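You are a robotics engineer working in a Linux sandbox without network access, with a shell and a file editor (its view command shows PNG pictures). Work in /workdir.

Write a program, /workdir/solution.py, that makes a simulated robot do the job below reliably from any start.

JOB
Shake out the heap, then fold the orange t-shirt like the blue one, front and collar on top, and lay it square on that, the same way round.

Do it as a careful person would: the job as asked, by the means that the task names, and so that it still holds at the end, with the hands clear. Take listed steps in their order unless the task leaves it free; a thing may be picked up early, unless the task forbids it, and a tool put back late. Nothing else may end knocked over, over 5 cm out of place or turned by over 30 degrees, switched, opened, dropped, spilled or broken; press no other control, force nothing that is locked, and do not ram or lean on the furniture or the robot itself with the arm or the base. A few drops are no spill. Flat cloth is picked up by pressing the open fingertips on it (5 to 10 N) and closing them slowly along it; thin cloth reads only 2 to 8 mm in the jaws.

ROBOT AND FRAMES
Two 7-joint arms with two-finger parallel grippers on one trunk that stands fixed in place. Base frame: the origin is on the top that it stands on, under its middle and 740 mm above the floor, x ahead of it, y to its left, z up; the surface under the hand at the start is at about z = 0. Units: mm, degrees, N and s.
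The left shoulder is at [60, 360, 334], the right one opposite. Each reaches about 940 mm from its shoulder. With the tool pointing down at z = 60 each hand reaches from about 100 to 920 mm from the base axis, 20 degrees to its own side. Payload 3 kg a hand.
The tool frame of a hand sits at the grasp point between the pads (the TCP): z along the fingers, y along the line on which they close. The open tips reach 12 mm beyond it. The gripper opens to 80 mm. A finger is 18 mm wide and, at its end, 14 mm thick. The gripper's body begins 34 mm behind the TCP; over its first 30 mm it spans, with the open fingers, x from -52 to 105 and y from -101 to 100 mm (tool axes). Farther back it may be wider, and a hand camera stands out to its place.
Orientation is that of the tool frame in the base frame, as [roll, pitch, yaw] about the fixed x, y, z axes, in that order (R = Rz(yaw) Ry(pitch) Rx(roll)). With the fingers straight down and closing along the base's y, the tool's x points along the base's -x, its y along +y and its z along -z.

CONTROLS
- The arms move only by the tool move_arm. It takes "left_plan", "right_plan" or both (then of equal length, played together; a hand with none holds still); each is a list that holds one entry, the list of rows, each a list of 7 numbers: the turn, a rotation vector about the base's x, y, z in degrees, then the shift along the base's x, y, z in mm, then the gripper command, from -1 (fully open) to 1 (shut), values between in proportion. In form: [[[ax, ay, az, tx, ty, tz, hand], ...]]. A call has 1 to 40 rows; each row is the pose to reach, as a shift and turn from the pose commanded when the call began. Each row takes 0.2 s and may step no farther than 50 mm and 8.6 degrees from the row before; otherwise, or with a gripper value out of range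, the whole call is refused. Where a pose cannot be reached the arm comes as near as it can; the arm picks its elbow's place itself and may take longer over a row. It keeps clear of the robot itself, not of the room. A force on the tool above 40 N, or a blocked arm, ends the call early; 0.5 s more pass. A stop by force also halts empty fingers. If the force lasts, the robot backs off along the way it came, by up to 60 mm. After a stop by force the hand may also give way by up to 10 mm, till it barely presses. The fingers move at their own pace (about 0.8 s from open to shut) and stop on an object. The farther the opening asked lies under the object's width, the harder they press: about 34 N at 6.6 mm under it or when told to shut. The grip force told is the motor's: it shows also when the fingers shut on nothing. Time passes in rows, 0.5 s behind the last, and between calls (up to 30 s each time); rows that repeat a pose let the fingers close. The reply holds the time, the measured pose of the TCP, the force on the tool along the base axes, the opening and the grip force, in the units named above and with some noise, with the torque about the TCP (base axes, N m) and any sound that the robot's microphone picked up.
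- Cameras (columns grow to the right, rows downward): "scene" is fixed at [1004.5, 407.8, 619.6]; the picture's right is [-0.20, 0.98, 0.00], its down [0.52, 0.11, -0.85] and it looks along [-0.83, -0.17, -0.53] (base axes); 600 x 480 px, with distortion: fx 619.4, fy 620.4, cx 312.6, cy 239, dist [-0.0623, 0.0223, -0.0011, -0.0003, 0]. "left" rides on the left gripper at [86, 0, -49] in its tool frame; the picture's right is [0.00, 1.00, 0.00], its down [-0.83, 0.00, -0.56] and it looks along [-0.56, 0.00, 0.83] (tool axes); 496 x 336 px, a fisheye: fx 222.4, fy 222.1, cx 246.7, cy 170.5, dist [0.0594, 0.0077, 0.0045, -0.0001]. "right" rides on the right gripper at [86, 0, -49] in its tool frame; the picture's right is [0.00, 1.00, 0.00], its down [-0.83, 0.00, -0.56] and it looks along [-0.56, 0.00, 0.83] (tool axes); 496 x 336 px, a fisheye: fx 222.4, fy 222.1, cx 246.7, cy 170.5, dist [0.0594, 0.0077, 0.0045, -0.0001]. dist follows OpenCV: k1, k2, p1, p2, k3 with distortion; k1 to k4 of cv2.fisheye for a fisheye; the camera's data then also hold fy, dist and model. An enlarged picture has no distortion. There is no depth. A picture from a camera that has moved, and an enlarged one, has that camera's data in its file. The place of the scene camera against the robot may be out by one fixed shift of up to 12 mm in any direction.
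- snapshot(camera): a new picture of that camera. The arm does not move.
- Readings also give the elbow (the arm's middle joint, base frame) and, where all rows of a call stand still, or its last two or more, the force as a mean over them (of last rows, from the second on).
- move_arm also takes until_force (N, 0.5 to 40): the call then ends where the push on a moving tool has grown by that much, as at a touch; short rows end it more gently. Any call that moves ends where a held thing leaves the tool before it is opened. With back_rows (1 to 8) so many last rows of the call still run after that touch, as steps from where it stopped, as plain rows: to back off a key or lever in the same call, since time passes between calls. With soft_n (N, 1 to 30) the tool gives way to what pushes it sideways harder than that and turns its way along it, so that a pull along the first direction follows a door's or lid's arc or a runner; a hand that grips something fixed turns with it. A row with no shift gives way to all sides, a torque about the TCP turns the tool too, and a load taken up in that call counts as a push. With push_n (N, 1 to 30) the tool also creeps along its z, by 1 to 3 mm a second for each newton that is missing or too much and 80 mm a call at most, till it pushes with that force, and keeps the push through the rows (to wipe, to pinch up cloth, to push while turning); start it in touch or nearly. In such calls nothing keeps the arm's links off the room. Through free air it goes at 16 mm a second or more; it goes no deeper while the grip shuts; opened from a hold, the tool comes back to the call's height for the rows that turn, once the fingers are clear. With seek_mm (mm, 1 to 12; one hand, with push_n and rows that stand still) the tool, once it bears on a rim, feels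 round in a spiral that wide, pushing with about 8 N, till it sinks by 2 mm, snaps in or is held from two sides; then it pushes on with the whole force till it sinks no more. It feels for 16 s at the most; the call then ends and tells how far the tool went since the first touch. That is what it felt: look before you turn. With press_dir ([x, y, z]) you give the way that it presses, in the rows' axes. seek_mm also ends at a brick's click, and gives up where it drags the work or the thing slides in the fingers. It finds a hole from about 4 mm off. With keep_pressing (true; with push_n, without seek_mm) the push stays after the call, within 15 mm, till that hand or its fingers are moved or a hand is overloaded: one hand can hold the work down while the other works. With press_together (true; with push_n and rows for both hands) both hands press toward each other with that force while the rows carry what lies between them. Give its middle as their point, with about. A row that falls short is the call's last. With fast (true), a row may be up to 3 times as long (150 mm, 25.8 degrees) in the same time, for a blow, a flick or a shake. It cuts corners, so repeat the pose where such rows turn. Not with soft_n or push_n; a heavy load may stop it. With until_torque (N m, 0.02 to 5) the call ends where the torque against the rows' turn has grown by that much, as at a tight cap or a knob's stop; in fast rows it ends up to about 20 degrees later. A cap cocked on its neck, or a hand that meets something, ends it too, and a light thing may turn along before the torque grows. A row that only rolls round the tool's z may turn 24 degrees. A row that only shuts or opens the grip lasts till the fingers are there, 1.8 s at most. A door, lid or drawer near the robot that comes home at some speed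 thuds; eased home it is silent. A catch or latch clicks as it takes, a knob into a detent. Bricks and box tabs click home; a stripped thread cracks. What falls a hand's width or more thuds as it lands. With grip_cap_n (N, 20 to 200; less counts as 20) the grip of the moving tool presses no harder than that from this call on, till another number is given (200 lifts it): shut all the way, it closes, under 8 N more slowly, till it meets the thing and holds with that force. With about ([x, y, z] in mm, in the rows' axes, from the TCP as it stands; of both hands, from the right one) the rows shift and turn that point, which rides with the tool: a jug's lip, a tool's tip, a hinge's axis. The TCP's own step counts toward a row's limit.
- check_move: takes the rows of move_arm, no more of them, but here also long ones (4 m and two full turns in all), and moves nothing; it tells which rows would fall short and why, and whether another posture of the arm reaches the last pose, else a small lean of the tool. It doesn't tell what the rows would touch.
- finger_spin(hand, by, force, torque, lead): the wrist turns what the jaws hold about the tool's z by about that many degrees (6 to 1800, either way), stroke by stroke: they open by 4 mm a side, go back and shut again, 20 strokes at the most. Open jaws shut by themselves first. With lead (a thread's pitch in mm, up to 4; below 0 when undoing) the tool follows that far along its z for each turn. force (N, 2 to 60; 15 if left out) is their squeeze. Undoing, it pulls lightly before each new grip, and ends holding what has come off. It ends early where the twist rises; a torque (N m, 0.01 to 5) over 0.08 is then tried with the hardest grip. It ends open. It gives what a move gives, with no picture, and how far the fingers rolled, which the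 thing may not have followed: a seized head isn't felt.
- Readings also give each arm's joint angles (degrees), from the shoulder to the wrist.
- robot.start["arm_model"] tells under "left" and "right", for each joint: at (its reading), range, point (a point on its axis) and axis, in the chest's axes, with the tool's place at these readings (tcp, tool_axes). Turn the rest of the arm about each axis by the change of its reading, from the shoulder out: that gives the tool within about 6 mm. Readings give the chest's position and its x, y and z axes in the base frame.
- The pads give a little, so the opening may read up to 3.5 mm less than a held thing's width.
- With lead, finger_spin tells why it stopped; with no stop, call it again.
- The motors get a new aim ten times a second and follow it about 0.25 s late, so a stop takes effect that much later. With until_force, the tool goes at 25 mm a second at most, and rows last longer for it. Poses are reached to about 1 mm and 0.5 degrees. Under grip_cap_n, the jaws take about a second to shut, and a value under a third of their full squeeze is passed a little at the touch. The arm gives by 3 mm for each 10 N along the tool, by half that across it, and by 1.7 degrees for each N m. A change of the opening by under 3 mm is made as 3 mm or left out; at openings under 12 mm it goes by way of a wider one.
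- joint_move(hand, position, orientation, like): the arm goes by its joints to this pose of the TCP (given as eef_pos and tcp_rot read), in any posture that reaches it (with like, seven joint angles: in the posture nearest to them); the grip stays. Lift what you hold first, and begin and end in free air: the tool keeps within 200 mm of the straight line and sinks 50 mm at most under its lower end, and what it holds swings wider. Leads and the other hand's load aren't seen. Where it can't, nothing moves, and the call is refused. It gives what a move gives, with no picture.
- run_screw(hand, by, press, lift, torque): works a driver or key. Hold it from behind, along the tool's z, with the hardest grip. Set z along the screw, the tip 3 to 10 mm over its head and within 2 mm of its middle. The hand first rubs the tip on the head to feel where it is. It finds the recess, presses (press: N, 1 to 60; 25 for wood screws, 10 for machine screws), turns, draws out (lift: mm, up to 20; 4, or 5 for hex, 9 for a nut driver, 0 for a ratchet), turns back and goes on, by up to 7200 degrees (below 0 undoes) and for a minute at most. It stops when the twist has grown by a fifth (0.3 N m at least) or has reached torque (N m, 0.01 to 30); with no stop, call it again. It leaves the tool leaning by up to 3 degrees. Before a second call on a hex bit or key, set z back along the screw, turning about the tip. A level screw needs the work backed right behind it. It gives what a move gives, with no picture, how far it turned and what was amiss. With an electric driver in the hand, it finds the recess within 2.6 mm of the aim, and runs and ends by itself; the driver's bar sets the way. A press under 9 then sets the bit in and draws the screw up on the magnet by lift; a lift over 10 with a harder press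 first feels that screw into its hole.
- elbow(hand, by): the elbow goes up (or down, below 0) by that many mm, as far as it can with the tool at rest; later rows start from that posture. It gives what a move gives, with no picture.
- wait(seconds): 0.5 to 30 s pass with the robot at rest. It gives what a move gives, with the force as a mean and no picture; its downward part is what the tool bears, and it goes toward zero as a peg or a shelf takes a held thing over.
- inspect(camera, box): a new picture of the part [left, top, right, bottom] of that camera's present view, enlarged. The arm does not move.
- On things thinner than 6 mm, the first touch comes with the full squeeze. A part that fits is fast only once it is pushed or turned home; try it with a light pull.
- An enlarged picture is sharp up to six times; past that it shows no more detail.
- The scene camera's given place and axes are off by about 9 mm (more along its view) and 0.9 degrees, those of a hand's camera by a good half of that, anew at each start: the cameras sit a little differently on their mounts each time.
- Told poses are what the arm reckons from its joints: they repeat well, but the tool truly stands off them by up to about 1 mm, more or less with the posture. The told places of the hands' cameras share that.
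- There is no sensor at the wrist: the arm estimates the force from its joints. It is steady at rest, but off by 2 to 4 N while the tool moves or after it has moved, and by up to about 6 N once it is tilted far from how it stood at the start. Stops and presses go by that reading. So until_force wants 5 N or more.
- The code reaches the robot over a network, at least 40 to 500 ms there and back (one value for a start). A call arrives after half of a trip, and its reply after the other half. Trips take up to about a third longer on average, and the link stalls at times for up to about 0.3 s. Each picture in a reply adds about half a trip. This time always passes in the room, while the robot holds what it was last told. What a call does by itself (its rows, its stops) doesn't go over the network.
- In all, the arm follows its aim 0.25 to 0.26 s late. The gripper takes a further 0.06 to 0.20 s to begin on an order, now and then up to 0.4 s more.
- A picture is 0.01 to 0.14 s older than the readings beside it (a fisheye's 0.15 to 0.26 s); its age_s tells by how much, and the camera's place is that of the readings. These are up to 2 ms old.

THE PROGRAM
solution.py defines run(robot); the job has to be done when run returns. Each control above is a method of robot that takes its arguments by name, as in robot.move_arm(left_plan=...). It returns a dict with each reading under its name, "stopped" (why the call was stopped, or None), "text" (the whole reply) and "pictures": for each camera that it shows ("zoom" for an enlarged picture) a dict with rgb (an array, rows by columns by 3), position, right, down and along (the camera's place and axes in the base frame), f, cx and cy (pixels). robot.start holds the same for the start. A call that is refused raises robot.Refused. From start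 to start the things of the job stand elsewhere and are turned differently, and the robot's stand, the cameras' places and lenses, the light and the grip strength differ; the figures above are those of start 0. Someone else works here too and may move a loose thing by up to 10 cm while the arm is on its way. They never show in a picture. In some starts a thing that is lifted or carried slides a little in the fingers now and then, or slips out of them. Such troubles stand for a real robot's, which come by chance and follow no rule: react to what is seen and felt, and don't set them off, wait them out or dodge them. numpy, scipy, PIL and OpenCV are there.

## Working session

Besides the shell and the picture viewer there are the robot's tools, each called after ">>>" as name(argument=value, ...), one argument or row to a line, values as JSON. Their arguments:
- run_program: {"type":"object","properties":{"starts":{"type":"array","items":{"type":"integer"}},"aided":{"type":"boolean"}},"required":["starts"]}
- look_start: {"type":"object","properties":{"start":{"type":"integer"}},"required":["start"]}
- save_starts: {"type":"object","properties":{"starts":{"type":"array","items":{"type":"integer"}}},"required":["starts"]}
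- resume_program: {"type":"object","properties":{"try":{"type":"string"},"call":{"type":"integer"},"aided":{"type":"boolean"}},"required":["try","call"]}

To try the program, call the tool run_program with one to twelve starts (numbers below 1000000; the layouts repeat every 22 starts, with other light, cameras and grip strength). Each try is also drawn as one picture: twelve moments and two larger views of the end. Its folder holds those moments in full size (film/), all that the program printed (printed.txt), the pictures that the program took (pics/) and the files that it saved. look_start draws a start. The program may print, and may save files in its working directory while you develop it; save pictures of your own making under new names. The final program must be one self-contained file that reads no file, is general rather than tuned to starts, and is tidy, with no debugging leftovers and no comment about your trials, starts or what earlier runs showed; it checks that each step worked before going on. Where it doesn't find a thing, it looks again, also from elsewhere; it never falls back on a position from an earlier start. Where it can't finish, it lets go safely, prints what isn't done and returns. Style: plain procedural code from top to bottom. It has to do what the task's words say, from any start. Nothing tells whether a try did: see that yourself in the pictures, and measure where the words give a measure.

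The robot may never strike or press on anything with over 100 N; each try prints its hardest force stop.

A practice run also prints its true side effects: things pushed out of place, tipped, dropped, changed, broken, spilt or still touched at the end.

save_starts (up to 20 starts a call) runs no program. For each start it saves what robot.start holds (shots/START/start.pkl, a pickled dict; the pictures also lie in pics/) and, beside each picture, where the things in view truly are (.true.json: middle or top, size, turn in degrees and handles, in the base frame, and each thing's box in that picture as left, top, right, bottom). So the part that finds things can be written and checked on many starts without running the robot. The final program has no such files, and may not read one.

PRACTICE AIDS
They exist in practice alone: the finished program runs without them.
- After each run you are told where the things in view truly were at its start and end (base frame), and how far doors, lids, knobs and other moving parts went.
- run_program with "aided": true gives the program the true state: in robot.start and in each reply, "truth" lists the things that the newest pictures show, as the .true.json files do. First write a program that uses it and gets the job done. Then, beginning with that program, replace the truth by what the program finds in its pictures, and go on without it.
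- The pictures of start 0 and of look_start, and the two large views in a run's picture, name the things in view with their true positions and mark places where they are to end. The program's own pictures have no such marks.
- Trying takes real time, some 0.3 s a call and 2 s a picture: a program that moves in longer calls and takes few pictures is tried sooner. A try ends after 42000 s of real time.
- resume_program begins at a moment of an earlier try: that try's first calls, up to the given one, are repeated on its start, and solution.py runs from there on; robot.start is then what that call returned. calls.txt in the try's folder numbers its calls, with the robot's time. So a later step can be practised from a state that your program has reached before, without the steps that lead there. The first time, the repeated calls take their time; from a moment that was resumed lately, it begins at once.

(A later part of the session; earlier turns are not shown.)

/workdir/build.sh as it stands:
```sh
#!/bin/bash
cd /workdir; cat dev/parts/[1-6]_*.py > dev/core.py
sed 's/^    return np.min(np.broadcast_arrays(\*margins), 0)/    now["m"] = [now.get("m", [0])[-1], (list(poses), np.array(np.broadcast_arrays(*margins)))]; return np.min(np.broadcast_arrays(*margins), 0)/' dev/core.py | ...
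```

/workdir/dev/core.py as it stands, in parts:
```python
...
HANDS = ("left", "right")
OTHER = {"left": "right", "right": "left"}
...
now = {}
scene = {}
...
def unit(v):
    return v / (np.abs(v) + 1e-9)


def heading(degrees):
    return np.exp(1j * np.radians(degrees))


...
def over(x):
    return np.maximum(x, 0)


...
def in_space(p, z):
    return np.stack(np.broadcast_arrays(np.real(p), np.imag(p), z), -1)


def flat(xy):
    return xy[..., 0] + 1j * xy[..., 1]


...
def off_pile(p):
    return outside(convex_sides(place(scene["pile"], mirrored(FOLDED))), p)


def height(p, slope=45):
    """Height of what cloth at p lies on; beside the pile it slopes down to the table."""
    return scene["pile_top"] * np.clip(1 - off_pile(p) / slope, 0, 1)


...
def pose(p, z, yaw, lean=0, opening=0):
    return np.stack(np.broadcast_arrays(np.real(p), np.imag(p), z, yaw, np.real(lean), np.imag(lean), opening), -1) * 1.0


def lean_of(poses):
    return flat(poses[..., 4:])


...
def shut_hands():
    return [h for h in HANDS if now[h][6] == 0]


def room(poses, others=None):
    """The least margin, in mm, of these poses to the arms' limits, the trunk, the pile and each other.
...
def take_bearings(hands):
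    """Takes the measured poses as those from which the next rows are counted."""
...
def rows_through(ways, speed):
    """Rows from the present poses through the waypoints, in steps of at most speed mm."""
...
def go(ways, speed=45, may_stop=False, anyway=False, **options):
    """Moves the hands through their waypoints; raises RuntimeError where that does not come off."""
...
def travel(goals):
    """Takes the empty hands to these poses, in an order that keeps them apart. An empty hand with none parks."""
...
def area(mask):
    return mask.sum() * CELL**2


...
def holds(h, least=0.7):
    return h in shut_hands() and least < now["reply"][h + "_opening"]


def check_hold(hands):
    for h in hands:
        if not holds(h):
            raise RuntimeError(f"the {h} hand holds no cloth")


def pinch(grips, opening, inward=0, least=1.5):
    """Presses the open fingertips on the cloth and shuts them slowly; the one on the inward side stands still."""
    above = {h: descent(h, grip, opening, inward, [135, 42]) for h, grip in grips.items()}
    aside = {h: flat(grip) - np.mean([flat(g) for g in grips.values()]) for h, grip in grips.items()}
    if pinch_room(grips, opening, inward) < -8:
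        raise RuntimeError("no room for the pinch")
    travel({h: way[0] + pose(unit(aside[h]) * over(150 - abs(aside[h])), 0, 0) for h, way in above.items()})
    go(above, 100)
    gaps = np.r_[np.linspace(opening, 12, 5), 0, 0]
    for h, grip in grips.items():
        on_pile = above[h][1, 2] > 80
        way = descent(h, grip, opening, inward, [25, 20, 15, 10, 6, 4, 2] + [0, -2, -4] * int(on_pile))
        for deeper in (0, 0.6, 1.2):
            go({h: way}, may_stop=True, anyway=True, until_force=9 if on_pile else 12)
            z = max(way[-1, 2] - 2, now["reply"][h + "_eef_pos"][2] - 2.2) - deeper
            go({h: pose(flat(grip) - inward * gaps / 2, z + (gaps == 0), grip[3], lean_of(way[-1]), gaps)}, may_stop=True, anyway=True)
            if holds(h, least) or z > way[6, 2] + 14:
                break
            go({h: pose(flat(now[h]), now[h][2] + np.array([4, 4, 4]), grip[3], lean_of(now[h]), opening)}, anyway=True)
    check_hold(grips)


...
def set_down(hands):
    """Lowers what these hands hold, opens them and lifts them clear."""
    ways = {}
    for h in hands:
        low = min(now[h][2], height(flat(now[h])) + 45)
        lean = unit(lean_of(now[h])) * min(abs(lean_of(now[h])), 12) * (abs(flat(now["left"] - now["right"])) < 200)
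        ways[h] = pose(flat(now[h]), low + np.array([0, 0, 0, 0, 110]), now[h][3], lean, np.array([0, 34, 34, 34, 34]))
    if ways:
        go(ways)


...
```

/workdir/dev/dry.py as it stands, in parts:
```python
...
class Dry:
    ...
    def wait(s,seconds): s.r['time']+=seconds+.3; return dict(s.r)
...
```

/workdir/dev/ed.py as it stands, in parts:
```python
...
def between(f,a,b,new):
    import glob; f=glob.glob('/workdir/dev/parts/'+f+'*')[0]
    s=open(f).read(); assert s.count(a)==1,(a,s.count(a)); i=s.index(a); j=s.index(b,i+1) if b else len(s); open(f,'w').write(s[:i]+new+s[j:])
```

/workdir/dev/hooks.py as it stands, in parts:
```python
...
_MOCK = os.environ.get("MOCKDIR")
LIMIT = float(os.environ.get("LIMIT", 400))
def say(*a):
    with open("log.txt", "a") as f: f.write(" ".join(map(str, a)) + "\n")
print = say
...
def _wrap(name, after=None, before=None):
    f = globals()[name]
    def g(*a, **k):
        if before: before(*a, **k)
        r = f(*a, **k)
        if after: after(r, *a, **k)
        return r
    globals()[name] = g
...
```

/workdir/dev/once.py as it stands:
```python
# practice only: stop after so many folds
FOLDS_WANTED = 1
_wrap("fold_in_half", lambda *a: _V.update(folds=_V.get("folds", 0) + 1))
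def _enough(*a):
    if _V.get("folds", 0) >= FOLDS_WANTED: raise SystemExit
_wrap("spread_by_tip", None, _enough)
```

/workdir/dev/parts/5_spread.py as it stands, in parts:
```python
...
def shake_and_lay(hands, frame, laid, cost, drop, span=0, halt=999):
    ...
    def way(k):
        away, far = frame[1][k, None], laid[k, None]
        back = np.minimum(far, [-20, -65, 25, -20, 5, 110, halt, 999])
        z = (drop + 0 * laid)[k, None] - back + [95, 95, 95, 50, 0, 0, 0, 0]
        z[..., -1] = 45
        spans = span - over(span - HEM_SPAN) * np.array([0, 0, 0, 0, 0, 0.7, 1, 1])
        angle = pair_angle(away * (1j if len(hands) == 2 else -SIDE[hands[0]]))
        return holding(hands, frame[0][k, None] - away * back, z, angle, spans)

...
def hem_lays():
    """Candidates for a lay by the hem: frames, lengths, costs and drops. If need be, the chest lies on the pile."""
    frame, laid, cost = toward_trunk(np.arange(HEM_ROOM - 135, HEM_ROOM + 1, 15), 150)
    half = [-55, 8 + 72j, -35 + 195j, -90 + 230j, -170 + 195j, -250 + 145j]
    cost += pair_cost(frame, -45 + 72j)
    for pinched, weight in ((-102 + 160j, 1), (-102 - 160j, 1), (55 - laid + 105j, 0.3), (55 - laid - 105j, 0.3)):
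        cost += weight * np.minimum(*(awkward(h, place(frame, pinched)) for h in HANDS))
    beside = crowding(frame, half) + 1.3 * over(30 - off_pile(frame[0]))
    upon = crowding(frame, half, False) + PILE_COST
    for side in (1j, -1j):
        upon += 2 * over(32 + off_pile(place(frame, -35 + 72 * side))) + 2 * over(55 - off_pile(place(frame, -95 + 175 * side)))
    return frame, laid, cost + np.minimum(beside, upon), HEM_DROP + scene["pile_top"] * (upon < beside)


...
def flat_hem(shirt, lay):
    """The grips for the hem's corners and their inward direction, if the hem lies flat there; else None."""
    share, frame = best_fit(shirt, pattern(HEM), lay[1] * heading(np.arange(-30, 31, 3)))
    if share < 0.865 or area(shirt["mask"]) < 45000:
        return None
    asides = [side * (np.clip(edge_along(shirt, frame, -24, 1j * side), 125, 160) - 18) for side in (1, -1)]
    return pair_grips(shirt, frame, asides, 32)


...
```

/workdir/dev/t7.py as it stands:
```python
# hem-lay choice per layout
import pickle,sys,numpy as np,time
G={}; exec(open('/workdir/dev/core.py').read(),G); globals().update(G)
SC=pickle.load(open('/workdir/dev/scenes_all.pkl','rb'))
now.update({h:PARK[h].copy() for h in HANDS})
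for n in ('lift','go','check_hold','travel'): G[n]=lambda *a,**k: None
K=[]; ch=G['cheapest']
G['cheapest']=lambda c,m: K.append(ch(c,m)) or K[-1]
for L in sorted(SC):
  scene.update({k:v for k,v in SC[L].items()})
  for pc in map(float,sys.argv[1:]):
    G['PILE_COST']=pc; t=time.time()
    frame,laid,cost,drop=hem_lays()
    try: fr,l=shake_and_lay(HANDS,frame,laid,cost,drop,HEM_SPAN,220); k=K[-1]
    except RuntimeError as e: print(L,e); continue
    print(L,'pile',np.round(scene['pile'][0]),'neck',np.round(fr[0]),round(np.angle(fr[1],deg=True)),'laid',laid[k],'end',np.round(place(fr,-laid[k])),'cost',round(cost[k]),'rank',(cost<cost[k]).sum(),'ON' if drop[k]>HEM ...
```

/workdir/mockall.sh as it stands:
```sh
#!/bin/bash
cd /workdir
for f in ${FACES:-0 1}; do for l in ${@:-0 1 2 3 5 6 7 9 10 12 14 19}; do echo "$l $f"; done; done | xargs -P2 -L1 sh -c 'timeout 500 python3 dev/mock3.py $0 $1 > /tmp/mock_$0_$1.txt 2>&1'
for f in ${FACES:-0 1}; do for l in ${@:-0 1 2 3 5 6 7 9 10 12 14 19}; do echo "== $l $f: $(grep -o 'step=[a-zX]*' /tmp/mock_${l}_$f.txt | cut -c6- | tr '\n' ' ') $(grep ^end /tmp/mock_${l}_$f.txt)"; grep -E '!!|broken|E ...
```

```bash
cd /workdir && python3 - <<'E'
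import sys; sys.path.insert(0,'dev'); from ed import *
sub('5_','(55 - laid + 105j, 0.3), (55 - laid - 105j, 0.3)','(55 - laid + 105j, 0.1), (55 - laid - 105j, 0.1)')
sub('5_','z[..., -1] = 45','z[..., -1] = 30 if halt < 999 else 45')
sub('5_','area(shirt["mask"]) < 45000','area(shirt["mask"]) < 39000')
sub('4_','''    aside = {h: flat(grip) - np.mean([flat(g) for g in grips.values()]) for h, grip in grips.items()}
''','''    middle = np.mean([flat(p) for p in [*grips.values(), *(now[h] for h in shut_hands())]])
    aside = {h: unit(flat(grip) - middle) * over(150 - abs(flat(grip) - middle)) for h, grip in grips.items()}
''')
sub('4_','way[0] + pose(unit(aside[h]) * over(150 - abs(aside[h])), 0, 0)','way[0] + pose(aside[h], 0, 0)')
sub('4_','''        lean = unit(lean_of(now[h])) * min(abs(lean_of(now[h])), 12) * (abs(flat(now["left"] - now["right"])) < 200)
        ways[h] = pose(flat(now[h]), low + np.array([0, 0, 0, 0, 110]), now[h][3], lean, np.array([0, 34, 34, 34, 34]))
''','''        apart = flat(now[h] - now[OTHER[h]])
        lean = unit(lean_of(now[h])) * min(abs(lean_of(now[h])), 12) * (abs(apart) < 200)
        aside = unit(apart + abs(apart) / 2) * min(over(330 - abs(apart)), 80) * np.array([0, 0, 0, 0, 0, 1])
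        ways[h] = pose(flat(now[h]) + aside, low + np.array([0, 0, 0, 0, 45, 120]), now[h][3], lean, np.array([0] + [34] * 5))
''')
E
./build.sh; python3 dev/t7.py 70; python3 dev/t25.py | head -40
```

```text
1257 dev/core.py
0 pile (534-1j) neck (570+0j) 0 laid 400 end (170+0j) cost 111 rank 0 ON off [-55. -28. -31.  88.  79.] 0.4s
1 pile (186-559j) neck (510-243j) -23 laid 400 end (140-90j) cost 123 rank 10  off [363. 426. 285. 514. 172.] 0.2s
2 pile (313-495j) neck (636+50j) 30 laid 400 end (290-150j) cost 9 rank 0  off [519. 498. 472. 525. 394.] 0.2s
3 pile (393+16j) neck (435+15j) 0 laid 325 end (110+15j) cost 234 rank 1 ON off [-43. -25. -28.  57.  85.] 0.2s
4 pile (626+109j) neck (498-223j) -45 laid 400 end (215+60j) cost 62 rank 30  off [252. 172. 296.  53. 400.] 0.2s
5 pile (513-10j) neck (552-22j) -7 laid 400 end (155+30j) cost 129 rank 1 ON off [-46. -37. -24.  80.  87.] 0.3s
6 pile (512-5j) neck (540+0j) 0 laid 400 end (140+0j) cost 129 rank 1 ON off [-59. -28. -34.  80.  85.] 0.3s
7 pile (431+0j) neck (480+0j) 0 laid 370 end (110+0j) cost 196 rank 2 ON off [-46. -29. -21.  82.  80.] 0.2s
8 pile (543+169j) neck (439+84j) 15 laid 325 end (125+0j) cost 135 rank 26  off [ 38.  57. 108. 138. 217.] 0.3s
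9 pile (420+41j) neck (465+30j) 0 laid 355 end (110+30j) cost 248 rank 29 ON off [-49. -30.  -4.  89.  88.] 0.3s
10 pile (581+296j) neck (690-45j) 0 laid 400 end (290-45j) cost 2 rank 0  off [248. 168. 310.  70. 419.] 0.2s
11 pile (602+98j) neck (492+33j) 7 laid 370 end (125-15j) cost 96 rank 90  off [ 26.  47. 101. 153. 215.] 0.3s
12 pile (415+56j) neck (462+61j) 7 laid 355 end (110+15j) cost 209 rank 0 ON off [-45. -30. -23.  79.  80.] 0.2s
14 pile (488-22j) neck (537-37j) -7 laid 400 end (140+15j) cost 145 rank 1 ON off [-35. -31. -21.  61.  83.] 0.2s
15 pile (463+74j) neck (507+97j) 7 laid 400 end (110+45j) cost 198 rank 4 ON off [-45. -11. -31. 109.  63.] 0.2s
17 pile (365-537j) neck (591-155j) -30 laid 400 end (245+45j) cost 10 rank 1  off [346. 405. 267. 487. 162.] 0.2s
19 pile (525-6j) neck (570+0j) 0 laid 400 end (170+0j) cost 120 rank 1 ON off [-49. -23. -32.  81.  71.] 0.3s
307
(np.float64(0.93), np.float64(0.83), 73, 33, '036', '159', 3)
(np.float64(0.92), np.float64(0.84), 73, 32, '036', '159', 4)
(np.float64(0.92), np.float64(0.81), 59, 24, '029', '50', 9)
(np.float64(0.92), np.float64(0.78), 59, 25, '029', '50', 8)
(np.float64(0.92), np.float64(0.78), 59, 23, '038', '180', 13)
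(np.float64(0.92), np.float64(0.77), 69, 24, '029', '274', 8)
(np.float64(0.92), np.float64(0.77), 65, 20, '032', '72', 9)
(np.float64(0.92), np.float64(0.77), 53, 18, '038', '185', 15)
(np.float64(0.92), np.float64(0.76), 69, 27, '029', '274', 9)
(np.float64(0.92), np.float64(0.76), 62, 11, '035', '146', 6)
(np.float64(0.92), np.float64(0.76), 60, 15, '038', '187', 8)
(np.float64(0.92), np.float64(0.75), 63, 21, '029', '49', 11)
(np.float64(0.91), np.float64(0.72), 66, 23, '029', '45', 12)
(np.float64(0.91), np.float64(0.71), 60, 19, '032', '66', 9)
(np.float64(0.91), np.float64(0.66), 66, 42, '038', '195', 5)
(np.float64(0.91), np.float64(0.65), 62, 19, '032', '66', 8)
(np.float64(0.91), np.float64(0.58), 64, 48, '032', '73', 4)
(np.float64(0.9), np.float64(0.71), 68, 41, '038', '195', 6)
(np.float64(0.9), np.float64(0.68), 66, 21, '029', '44', 9)
(np.float64(0.89), np.float64(0.64), 61, 32, '029', '46', 6)
(np.float64(0.89), np.float64(0.6), 65, 49, '032', '73', 3)
(np.float64(0.88), np.float64(0.63), 67, 21, '029', '44', 8)
(np.float64(0.88), np.float64(0.59), 68, 23, '032', '67', 17)
(np.float64(0.87), np.float64(0.63), 72, 43, '029', '50', 15)
(np.float64(0.87), np.float64(0.6), 60, 30, '034', '318', 11)
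(np.float64(0.87), np.float64(0.31), 63, 25, '035', '144', 6)
(np.float64(0.86), np.float64(0.73), 44, 284, '032', '68', 8)
(np.float64(0.86), np.float64(0.57), 61, 28, '034', '318', 12)
(np.float64(0.85), np.float64(0.82), 70, 52, '035', '132', 12)
(np.float64(0.85), np.float64(0.8), 38, 294, '035', '340', 13)
(np.float64(0.85), np.float64(0.64), 68, 41, '029', '58', 11)
(np.float64(0.85), np.float64(0.63), 43, 280, '032', '68', 7)
(np.float64(0.85), np.float64(0.51), 67, 283, '038', '180', 18)
(np.float64(0.83), np.float64(0.77), 66, 40, '029', '58', 15)
(np.float64(0.83), np.float64(0.67), 61, 30, '029', '46', 12)
(np.float64(0.83), np.float64(0.62), 70, 15, '032', '80', 13)
(np.float64(0.83), np.float64(0.61), 61, 48, '029', '63', 6)
(np.float64(0.83), np.float64(0.54), 66, 260, '038', '206', 7)
(np.float64(0.83), np.float64(0.49), 44, 30, '035', '137', 13)
```

```bash
cd /workdir && ./mockall.sh 2>&1 | cut -c1-200
```

```text
== 0 0: start line tips way tips way tips tips hem sleeve corner folded  end t=263 c=145 real=14
== 1 0: start line tips way tips tips way tips tips tips hem sleeve corner folded carried  end t=289 c=159 real=15
== 2 0: start line tips way tips way tips tips hem sleeve corner folded carried  end t=278 c=152 real=14
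== 3 0: start line tips way line tips way tips tips hem sleeve corner folded  end t=299 c=161 real=14
!! call 33 gap 56 pole 8  row 3/13 ['left'] L10[231. -46. 248.] R1[ 311. -165.  258.] q3 [27, -11]
!! call 34 gap 148 pole 8  row 2/10 ['left'] L9[272.  81. 403.] R9[ 332. -176.  400.] q3 [21, -11]
== 5 0: start line tips way tips way tips tips hem sleeve corner folded  end t=266 c=146 real=13
== 6 0: start line tips way tips way tips tips hem sleeve corner folded  end t=266 c=146 real=13
== 7 0: start line tips way tips way tips tips hem sleeve corner folded  end t=264 c=145 real=13
== 9 0: start line tips way tips way tips tips hem sleeve corner folded  end t=272 c=149 real=13
!! call 64 gap 64 pole 2  row 0/11 ['left'] L10[220. -31. 364.] R12[294. -48. 476.] q3 [13, 1]
!! call 65 gap 74 pole 2  row 0/10 ['right'] L10[199.   1. 377.] R12[294. -48. 476.] q3 [12, 1]
!! call 66 gap 247 pole 2  row 0/10 ['left'] L0[ 63.   1. 244.] R30[  60. -360.  240.] q3 [12, 0]
== 10 0: start line tips way tips way tips tips hem sleeve corner folded carried  end t=282 c=154 real=14
== 12 0: start line tips way tips way tips tips hem sleeve corner folded  end t=270 c=148 real=13
== 14 0: start line tips way tips way tips tips hem sleeve corner folded  end t=266 c=146 real=13
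== 19 0: start line tips tips way tips way tips tips tips hem sleeve corner folded  end t=273 c=152 real=13
== 0 1: start line tips way tips way tips tips tips tips tips tips way tips way tips tips hem sleeve corner folded  end t=408 c=222 real=18
== 1 1: start line tips way tips tips way tips tips tips tips tips tips tips way tips tips way tips tips tips hem sleeve corner folded carried  end t=446 c=244 real=21
== 2 1: start line tips tips way tips tips tips tips tips tips way tips way tips tips hem sleeve corner folded carried  end t=418 c=225 real=19
== 3 1: start line tips way tips way tips way wayX line tips tipsX tipsX tipsX line tips way line tips way line tips tips tips tipsX tipsX tipsX line tips tipsX tipsX tipsX line tips tipsX tipsX tipsX
!! call 33 gap 56 pole 8  row 3/13 ['left'] L10[231. -46. 248.] R1[ 311. -165.  258.] q3 [27, -11]
!! call 34 gap 148 pole 8  row 2/10 ['left'] L9[272.  81. 403.] R9[ 332. -176.  400.] q3 [21, -11]
!! call 68 gap 4 pole 53  row 4/10 ['left'] L0[251. -13. 373.] R10[206. -80. 329.] q3 [0, 13]
step broken off: no room for the move
== 5 1: start line tips tips way tips tips tips tips tips tips way tips way tips tips hem sleeve corner folded  end t=408 c=220 real=18
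!! call 40 gap 3 pole 93  row 3/10 ['left', 'right'] L9[326.  48. 492.] R10[296. -58. 516.] q3 [7, 9]
== 6 1: start line tips way tips way tips tips tips tips tips way tips tips way tips tips hem sleeve corner folded  end t=412 c=224 real=18
== 7 1: start line tips way tips way tips tips tips tips tips way tips way tips tips hem sleeve corner folded  end t=406 c=220 real=18
== 9 1: start line tips way tips tips way tips tips tips tipsX tipsX tipsX tips way line tips way tips tips hem sleeve corner folded  end t=459 c=249 real=21
!! call 43 gap -1 pole 107  row 5/10 ['left', 'right'] L10[311.  67. 600.] R9[285. -37. 621.] q3 [15, 11]
!! call 67 gap 64 pole 2  row 0/11 ['left'] L10[219. -30. 364.] R12[294. -48. 476.] q3 [13, 1]
!! call 68 gap 75 pole 2  row 0/10 ['right'] L10[198.   2. 377.] R12[294. -48. 476.] q3 [12, 1]
!! call 69 gap 248 pole 2  row 0/10 ['left'] L0[ 62.   2. 244.] R30[  60. -360.  240.] q3 [12, 0]
== 10 1: start line tips tips way tips tips tips tips tips tips tips way tips way tips tips hem sleeve corner folded carried  end t=425 c=230 real=20
== 12 1: start line tips tips way tips tips tipsX tipsX tips tipsX tipsX tipsX line tips tipsX tipsX tipsX line tips way tips tips tips tips hem sleeve corner folded  end t=524 c=288 real=22
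step broken off: no room for the move
!! call 64 gap -2 pole 109  row 9/10 ['left'] L13[ 324. -192.  476.] R10[ 309. -166.  413.] q3 [2, -5]
step broken off: no room for the move
!! call 84 gap 2 pole 46  row 7/10 ['right'] L10[215. -32. 399.] R13[216. -44. 472.] q3 [30, 0]
== 14 1: start line tips tips way tips tips tips tips tips tips way tips way tips tips hem sleeve corner folded  end t=411 c=221 real=18
!! call 40 gap -1 pole 61  row 4/10 ['left', 'right'] L9[316.  61. 556.] R10[279. -41. 564.] q3 [6, 10]
== 19 1: start line tips way tips way tips tips tips tips tips tips way tips tips way tips tips hem sleeve corner folded  end t=413 c=226 real=18
```

```bash
cd /workdir && grep -E 'NOROOM|broken|recover|laid|made way' /tmp/mock_3_1.txt | cut -c1-200 | head -50; echo; grep -E 'NOROOM|broken|recover|laid|made way' /tmp/mock_12_1.txt | cut -c1-200 | head -24; echo;  grep -E 'NOROOM|broken|recover|laid|made way|!!' /tmp/mock_9_1.txt | cut -c1-200 | head -30
```

```text
   laid line (176,26)@-128 270 span 0 off pile 108 t=42 c=26 l[340, 240, 150, -128, 4, -1] op 5
   laid tips (264,-29)@38 100 span 305 off pile 34 t=64 c=37 l[107, 12, 205, -52, 25, -12] op 5 r[263, -192, 205, 128, 19, 4] op 5
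   made way r[256, -248, 85, 128, 26, 4] op 5
   laid tips (277,37)@-23 100 span 200 off pile 28 t=94 c=53 l[223, 167, 205, -112, 23, -7] op 5 r[147, -17, 205, 68, 15, 6] op 5
   made way l[289, 378, 85, -112, 22, 1] op 5
   laid tips (272,25)@-30 100 span 207 off pile 27 t=123 c=69 l[237, 165, 205, -120, 19, -5] op 5 r[133, -15, 205, 60, 18, 8] op 5
   made way r[182, -89, 85, 60, 6, 2] op 5
   NOROOM arms -21 row 4/8 ['lay_by_tips', 'shake_and_lay', 'lift']
step broken off: no room for the move
   recover t=145 c=82 l[240, 39, 14, -75, 0, 0] op 5 r[182, -89, 85, 60, 6, 2] op 5 ['[z15.4 F0', '[z14.4 F0']
   laid line (295,174)@60 270 span 0 off pile 86 t=173 c=96 r[160, -60, 150, 60, 0, 0] op 5
   laid tips (264,-29)@38 100 span 305 off pile 35 t=193 c=106 l[107, 12, 205, -52, 25, -12] op 5 r[263, -192, 205, 128, 19, 4] op 5
   NOROOM lefttrunk -21 row 11/12 ['advance', 'spread_further', 'set_down']
step broken off: no room for the move
   recover t=201 c=111 l[107, 12, 205, -52, 25, -12] op 5 r[305, -97, 462, 30, 19, 11] op 34.0 ['[z15.4 F0', '[z14.4 F0']
   NOROOM lefttrunk -21 row 11/12 ['advance', 'spread_further', 'set_down']
step broken off: no room for the move
   recover t=209 c=118 l[107, 12, 205, -52, 25, -12] op 5 r[264, -74, 502, 0, 22, 0] op 34.0 ['[z15.4 F0', '[z14.4 F0']
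   NOROOM lefttrunk -21 row 11/12 ['run', 'recover', 'set_down']
   laid line (176,26)@-128 270 span 0 off pile 108 t=240 c=134 l[340, 240, 150, -128, 4, -1] op 5
   laid tips (264,-29)@38 100 span 305 off pile 34 t=262 c=145 l[107, 12, 205, -52, 25, -12] op 5 r[263, -192, 205, 128, 19, 4] op 5
   made way r[268, -264, 85, 128, 24, 3] op 5
   laid line (295,174)@60 270 span 0 off pile 86 t=298 c=163 r[160, -60, 150, 60, 0, 0] op 5
   laid tips (264,-29)@38 100 span 305 off pile 35 t=318 c=173 l[107, 12, 205, -52, 25, -12] op 5 r[263, -192, 205, 128, 19, 4] op 5
   made way l[154, 148, 85, -52, 26, -10] op 5
   laid line (176,26)@-128 270 span 0 off pile 108 t=353 c=191 l[340, 240, 150, -128, 4, -1] op 5
   laid tips (264,-29)@38 100 span 305 off pile 34 t=375 c=202 l[107, 12, 205, -52, 25, -12] op 5 r[263, -192, 205, 128, 19, 4] op 5
   laid hem (435,15)@0 325 span 256 off pile -43 t=416 c=222 l[215, 143, 183, -90, 13, -4] op 5 r[215, -113, 183, 90, 6, 2] op 5
   laid tips (264,-29)@38 100 span 256 off pile 35 t=425 c=228 l[107, 12, 205, -52, 25, -12] op 5 r[263, -192, 205, 128, 19, 4] op 5
   NOROOM lefttrunk -21 row 11/12 ['advance', 'spread_further', 'set_down']
step broken off: no room for the move
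   recover t=433 c=233 l[107, 12, 205, -52, 25, -12] op 5 r[305, -97, 462, 30, 19, 11] op 34.0 ['[z15.4 F0', '[z14.4 F0', '[z15.4 F0', '[z14.4 F0']
   NOROOM lefttrunk -21 row 11/12 ['advance', 'spread_further', 'set_down']
step broken off: no room for the move
   recover t=441 c=240 l[107, 12, 205, -52, 25, -12] op 5 r[264, -74, 502, 0, 22, 0] op 34.0 ['[z15.4 F0', '[z14.4 F0', '[z15.4 F0', '[z14.4 F0']
   NOROOM lefttrunk -21 row 11/12 ['run', 'recover', 'set_down']
   laid line (295,174)@60 270 span 0 off pile 86 t=471 c=255 r[160, -60, 150, 60, 0, 0] op 5
   laid tips (264,-29)@38 100 span 305 off pile 35 t=490 c=265 l[107, 12, 205, -52, 25, -12] op 5 r[263, -192, 205, 128, 19, 4] op 5
   NOROOM lefttrunk -21 row 11/12 ['advance', 'spread_further', 'set_down']
step broken off: no room for the move
   recover t=498 c=270 l[107, 12, 205, -52, 25, -12] op 5 r[305, -97, 462, 30, 19, 11] op 34.0 ['[z15.4 F0', '[z14.4 F0']
   NOROOM lefttrunk -21 row 11/12 ['advance', 'spread_further', 'set_down']
step broken off: no room for the move
   recover t=506 c=277 l[107, 12, 205, -52, 25, -12] op 5 r[264, -74, 502, 0, 22, 0] op 34.0 ['[z15.4 F0', '[z14.4 F0']
   NOROOM lefttrunk -21 row 11/12 ['run', 'recover', 'set_down']
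   laid line (295,174)@60 270 span 0 off pile 86 t=536 c=292 r[160, -60, 150, 60, 0, 0] op 5
   laid tips (264,-29)@38 100 span 305 off pile 35 t=555 c=302 l[107, 12, 205, -52, 25, -12] op 5 r[263, -192, 205, 128, 19, 4] op 5
   NOROOM lefttrunk -21 row 11/12 ['advance', 'spread_further', 'set_down']
step broken off: no room for the move
   recover t=563 c=307 l[107, 12, 205, -52, 25, -12] op 5 r[305, -97, 462, 30, 19, 11] op 34.0 ['[z15.4 F0', '[z14.4 F0']

   laid line (295,-134)@-60 270 span 0 off pile 130 t=43 c=26 l[160, 100, 150, -60, 13, -5] op 5
   laid tips (303,-11)@38 130 span 305 off pile 27 t=62 c=36 l[122, 12, 175, -52, 22, -10] op 5 r[278, -192, 175, 128, 10, 2] op 5
   laid tips (314,-36)@23 140 span 200 off pile 40 t=89 c=49 l[147, 2, 165, -68, 17, -7] op 5 r[223, -182, 165, 112, 19, 5] op 5
   made way l[221, 293, 85, -68, 38, -5] op 5
   laid tips (313,-25)@30 130 span 208 off pile 32 t=119 c=65 l[148, 0, 175, -60, 17, -7] op 5 r[252, -180, 175, 120, 14, 3] op 5
   NOROOM arms -15 row 2/11 ['advance', 'spread_further', 'set_down']
step broken off: no room for the move
   recover t=130 c=73 l[256, -129, 502, -60, 11, -19] op 34.0 r[252, -180, 175, 120, 14, 3] op 5 ['[z15.4 F0', '[z14.4 F0']
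   laid tips (303,-11)@38 130 span 250 off pile 26 t=167 c=92 l[124, 9, 175, -52, 22, -10] op 5 r[276, -189, 175, 128, 10, 2] op 5
   NOROOM lefttrunk -16 row 10/11 ['advance', 'spread_further', 'set_down']
step broken off: no room for the move
   recover t=175 c=97 l[124, 9, 175, -52, 22, -10] op 5 r[306, -50, 462, 75, 6, 21] op 34.0 ['[z15.4 F0', '[z14.4 F0', '[z15.4 F0', '[z14.4 F0']
   NOROOM lefttrunk -13 row 10/11 ['advance', 'spread_further', 'set_down']
step broken off: no room for the move
   recover t=183 c=104 l[124, 9, 175, -52, 22, -10] op 5 r[285, -79, 502, -15, 21, -6] op 34.0 ['[z15.4 F0', '[z14.4 F0', '[z15.4 F0', '[z14.4 F0']
   NOROOM lefttrunk -13 row 10/11 ['run', 'recover', 'set_down']
   laid line (230,41)@105 270 span 0 off pile 80 t=210 c=118 r[300, -220, 150, 105, 10, 2] op 5
   laid tips (303,-11)@38 130 span 305 off pile 27 t=229 c=128 l[122, 12, 175, -52, 22, -10] op 5 r[278, -192, 175, 128, 10, 2] op 5
   NOROOM lefttrunk -17 row 10/11 ['advance', 'spread_further', 'set_down']
step broken off: no room for the move
   recover t=237 c=133 l[122, 12, 175, -52, 22, -10] op 5 r[306, -50, 462, 75, 6, 21] op 34.0 ['[z15.4 F0', '[z14.4 F0']
   NOROOM lefttrunk -13 row 10/11 ['advance', 'spread_further', 'set_down']
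step broken off: no room for the move
   recover t=245 c=140 l[122, 12, 175, -53, 22, -10] op 5 r[276, -82, 502, -15, 21, -6] op 34.0 ['[z15.4 F0', '[z14.4 F0']

   laid line (230,41)@105 270 span 0 off pile 86 t=45 c=27 r[300, -220, 150, 105, 10, 2] op 5
   laid tips (299,-9)@7 160 span 306 off pile 36 t=64 c=37 l[123, 97, 145, -82, 17, -7] op 5 r[157, -157, 145, 98, 28, 10] op 5
   made way l[175, 164, 85, -82, 26, -9] op 5
!! call 43 gap -1 pole 107  row 5/10 ['left', 'right'] L10[311.  67. 600.] R9[285. -37. 621.] q3 [15, 11]
   laid tips (314,-36)@23 140 span 200 off pile 34 t=91 c=52 l[147, 2, 165, -68, 17, -7] op 5 r[223, -182, 165, 112, 19, 5] op 5
   made way r[289, -393, 85, 112, 22, -1] op 5
   laid tips (313,-25)@30 130 span 210 off pile 31 t=127 c=72 l[148, 1, 175, -60, 17, -7] op 5 r[252, -181, 175, 120, 14, 3] op 5
!! call 67 gap 64 pole 2  row 0/11 ['left'] L10[219. -30. 364.] R12[294. -48. 476.] q3 [13, 1]
!! call 68 gap 75 pole 2  row 0/10 ['right'] L10[198.   2. 377.] R12[294. -48. 476.] q3 [12, 1]
!! call 69 gap 248 pole 2  row 0/10 ['left'] L0[ 62.   2. 244.] R30[  60. -360.  240.] q3 [12, 0]
   laid tips (313,-25)@30 130 span 250 off pile 31 t=169 c=93 l[138, 18, 175, -60, 18, -8] op 5 r[262, -198, 175, 120, 14, 3] op 5
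   NOROOM lefttrunk -10 row 10/11 ['advance', 'spread_further', 'set_down']
step broken off: no room for the move
   recover t=177 c=98 l[138, 18, 175, -60, 18, -8] op 5 r[303, -61, 462, 75, 6, 21] op 34.0 ['[z15.4 F0', '[z14.4 F0', '[z15.4 F0', '[z14.4 F0']
!! call 86 gap -1 pole 44  row 4/10 ['right'] L10[214. -15. 405.] R12[239.  -4. 470.] q3 [28, 0]
!! call 88 gap 3 pole 44  row 0/10 ['right'] L10[214. -15. 405.] R13[194. -28. 476.] q3 [28, 0]
!! call 90 gap 112 pole 9  row 0/11 ['left'] L10[217. -17. 361.] R12[306. -58. 516.] q3 [28, -1]
!! call 91 gap 87 pole 9  row 2/10 ['left'] L10[281.  84. 440.] R4[336. -25. 565.] q3 [19, -1]
   laid hem (457,10)@-30 280 span 256 off pile -36 t=218 c=120 l[331, 231, 183, -120, 2, 0] op 5 r[203, 9, 183, 60, 2, 1] op 5
   laid tips (299,-9)@7 160 span 256 off pile 36 t=227 c=126 l[123, 97, 145, -82, 17, -7] op 5 r[157, -157, 145, 98, 28, 10] op 5
   made way l[241, 274, 85, -82, 32, -5] op 5
   laid line (230,41)@105 270 span 0 off pile 86 t=260 c=143 r[300, -220, 150, 105, 10, 2] op 5
   laid tips (299,-9)@7 160 span 306 off pile 36 t=280 c=153 l[123, 97, 145, -82, 17, -7] op 5 r[157, -157, 145, 98, 28, 10] op 5
   made way l[231, 353, 85, -82, 38, -1] op 5
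   laid tips (313,-25)@30 130 span 212 off pile 31 t=307 c=168 l[147, 2, 175, -60, 17, -7] op 5 r[253, -182, 175, 120, 14, 3] op 5
   laid hem (465,30)@0 355 span 256 off pile -49 t=348 c=188 l[245, 158, 183, -90, 12, -3] op 5 r[245, -98, 183, 90, 0, 0] op 5
```

```bash
cd /workdir && python3 - <<'E'
import sys; sys.path.insert(0,'dev'); from ed import *
between('4_','def set_down(hands):','# ---------------------------------------------------------------- choosing places','''def rise(h):
    """Lifts an open hand off the cloth, away from the other hand and the trunk."""
    aside = np.r_[0, 70 * heading(np.arange(0, 360, 45))]
    ways = pose(flat(now[h]) + np.outer(aside, [0, 1]), now[h][2] + np.array([45, 120]), now[h][3], lean_of(now[h]), 34)
    go({h: ways[np.argmax(np.minimum(room({h: ways[:, 1]}, now), 70) - abs(aside) / 10)]}, 70, anyway=True)


def set_down(hands):
    """Lowers what these hands hold, opens them and lifts them clear."""
    ways = {}
    for h in hands:
        low = min(now[h][2], height(flat(now[h])) + 45)
        lean = unit(lean_of(now[h])) * min(abs(lean_of(now[h])), 12) * (abs(flat(now["left"] - now["right"])) < 200)
        ways[h] = pose(flat(now[h]), low, now[h][3], lean, np.array([0, 34, 34, 34]))
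    if ways:
        if room(rows_through(ways, 45), now).min() < 0:
            travel({})
        go(ways, anyway=True)
    for h in ways:
        rise(h)


def lift(goals, speed):
    """Peels the held shirt off what it lies on and takes it to these poses. It must not drag over the pile."""
    start, end = (np.mean([flat(poses[h]) for h in goals]) for poses in (now, goals))
    along, choices = scene["shirt"] - start, []
    for peel in (1.2, 0.8, 0.4, 0) if off_pile(start + along * np.arange(3)).min() < -10 else (0.4, 0):
        middle = start + peel * along * np.array([0.2, 0.75, 1, 0.5, 0]) + (end - start) * np.array([0, 0, 0, 0.5, 1])
        for share in np.array([[0, 0.1, 0.4, 0.7, 1], [0.2, 0.7, 1, 1, 1]]):
            ways = {}
            for h, goal in goals.items():
                first, last = flat(now[h]) - start + 1e-6, flat(goal) - end + 1e-6
                ways[h] = now[h] + np.outer(share, goal - now[h])
                z = now[h][2] + (goal[2] - now[h][2]) * np.array([0.15, 0.5, 1, 1, 1])
                ways[h][:, :3] = in_space(middle + first * (last / first) ** share, z)
            choices.append((min(room(rows_through(ways, speed), now)[1:].min(), -2), ways))
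    go(max(choices, key=lambda c: c[0])[1], speed)
    check_hold(goals)


def recover(keep_hold):
    """After a hitch: opens the hands and lifts them clear. One that holds the shirt up may keep it."""
    now["reply"] = now["robot"].wait(seconds=0.5)
    take_bearings(HANDS)
    keeper = [h for h in HANDS if keep_hold and holds(h) and now[h][2] > 120][:1]
    holders = [] if keeper else list(filter(holds, HANDS))
    for h in HANDS:
        try:
            if h in keeper:
                scene["shirt"] = flat(now[h])
            elif h not in holders and (now[h][6] == 0 or now[h][2] < 120):
                go({h: pose(flat(now[h]), now[h][2] + np.zeros(3), now[h][3], lean_of(now[h]), 34)}, anyway=True)
                rise(h)
            if h == HANDS[-1]:
                set_down(holders)
        except (RuntimeError, now["robot"].Refused) as hitch:
            print("while letting go:", hitch)


''')
E
./build.sh; ./mockall.sh 3 7 9 12 5 14 2>&1 | cut -c1-200
```

```text
1266 dev/core.py
== 3 0: start line tips way line tips way tips tips hem sleeve corner folded  end t=300 c=166 real=14
== 7 0: start line tips way tips way tips tips hem sleeve corner folded  end t=269 c=151 real=13
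!! call 48 gap -7 pole 52  row 3/10 ['right'] L10[201.  66. 339.] R7[233. -19. 366.] q3 [12, 12]
== 9 0: start line tips way tips way tips tips hem sleeve corner folded  end t=271 c=152 real=14
== 12 0: start line tips way tips way tips tips hem sleeve corner folded  end t=272 c=152 real=14
== 5 0: start line tips way tips way tips tips hem sleeve corner folded  end t=267 c=150 real=13
!! call 62 gap 4 pole 83  row 4/10 ['left'] L1[245.  -0. 351.] R10[241. -89. 328.] q3 [6, 5]
== 14 0: start line tips way tips way tips tips hem sleeve corner folded  end t=267 c=150 real=13
== 3 1: start line tips way tips way tips way tips tips tips way tips way tips tips hem sleeve corner folded  end t=415 c=232 real=18
!! call 71 gap 4 pole 53  row 4/10 ['left'] L0[251. -13. 373.] R10[206. -80. 329.] q3 [0, 13]
!! call 112 gap 1 pole 43  row 1/2 ['right'] L9[244. 113. 268.] R9[209.   2. 262.] q3 [26, 4]
!! call 113 gap 3 pole 41  row 0/7 ['right'] L9[244. 113. 268.] R9[209.   2. 245.] q3 [26, 4]
!! call 115 gap 2 pole 36  row 5/9 ['left', 'right'] L9[311.  75. 546.] R10[272. -28. 562.] q3 [10, 5]
== 7 1: start line tips way tips way tips tips tips tips tips way tips way tips tips hem sleeve corner folded  end t=414 c=232 real=18
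!! call 122 gap -2 pole 57  row 3/10 ['left'] L7[236.  22. 365.] R10[208. -69. 335.] q3 [13, 13]
!! call 136 gap -5 pole 53  row 4/10 ['right'] L10[201.  68. 339.] R3[191. -13. 359.] q3 [12, 8]
== 9 1: start line tips way tips tips way tips tips tips tips tips way line tips way tips tips hem sleeve corner folded  end t=452 c=252 real=19
!! call 44 gap -1 pole 107  row 5/10 ['left', 'right'] L10[311.  67. 600.] R9[285. -37. 621.] q3 [15, 11]
== 12 1: start line tips tips way tips tips tips tips tips tips tips way tips way tips tips hem sleeve corner folded  end t=432 c=241 real=19
== 5 1: start line tips tips way tips tips tips tips tips tips way tips way tips tips hem sleeve corner folded  end t=410 c=230 real=19
!! call 41 gap 3 pole 93  row 3/10 ['left', 'right'] L9[326.  48. 492.] R10[296. -58. 516.] q3 [7, 9]
!! call 119 gap -0 pole 82  row 4/10 ['left'] L1[239.  -4. 353.] R10[241. -88. 328.] q3 [10, 5]
== 14 1: start line tips tips way tips tips tips tips tips tips way tips way tips tips hem sleeve corner folded  end t=411 c=230 real=19
!! call 41 gap -1 pole 61  row 4/10 ['left', 'right'] L9[316.  61. 556.] R10[279. -41. 564.] q3 [6, 10]
```

```bash
cd /workdir && cat > dev/var.py <<'E'
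def _variant(r, *a):
    v = {"LAST_Z": 34 if int(abs(scene["pile"][0]) * 1000) % 2 else 40}
    globals().update(v); say("   variant", v)
_wrap("survey", _variant)
E
sed -i 's/os.environ.get("LIMIT", 400)/os.environ.get("LIMIT", 420)/' dev/hooks.py
./build.sh dev/once.py dev/var.py; FACES=0 ./mockall.sh 0 1 4 11 2>&1 | cut -c1-200
```

```text
1266 dev/core.py
== 0 0: start line tips way tips way tips tips hem sleeve corner folded  end t=264 c=149 real=13
== 1 0: start line tips way tips tips way tips tips tips hem sleeve corner folded carried  end t=287 c=162 real=15
== 4 0:  end t=5 c=3 real=0
KeyError: 'camera_error'
== 11 0:  
KeyError: 11
```

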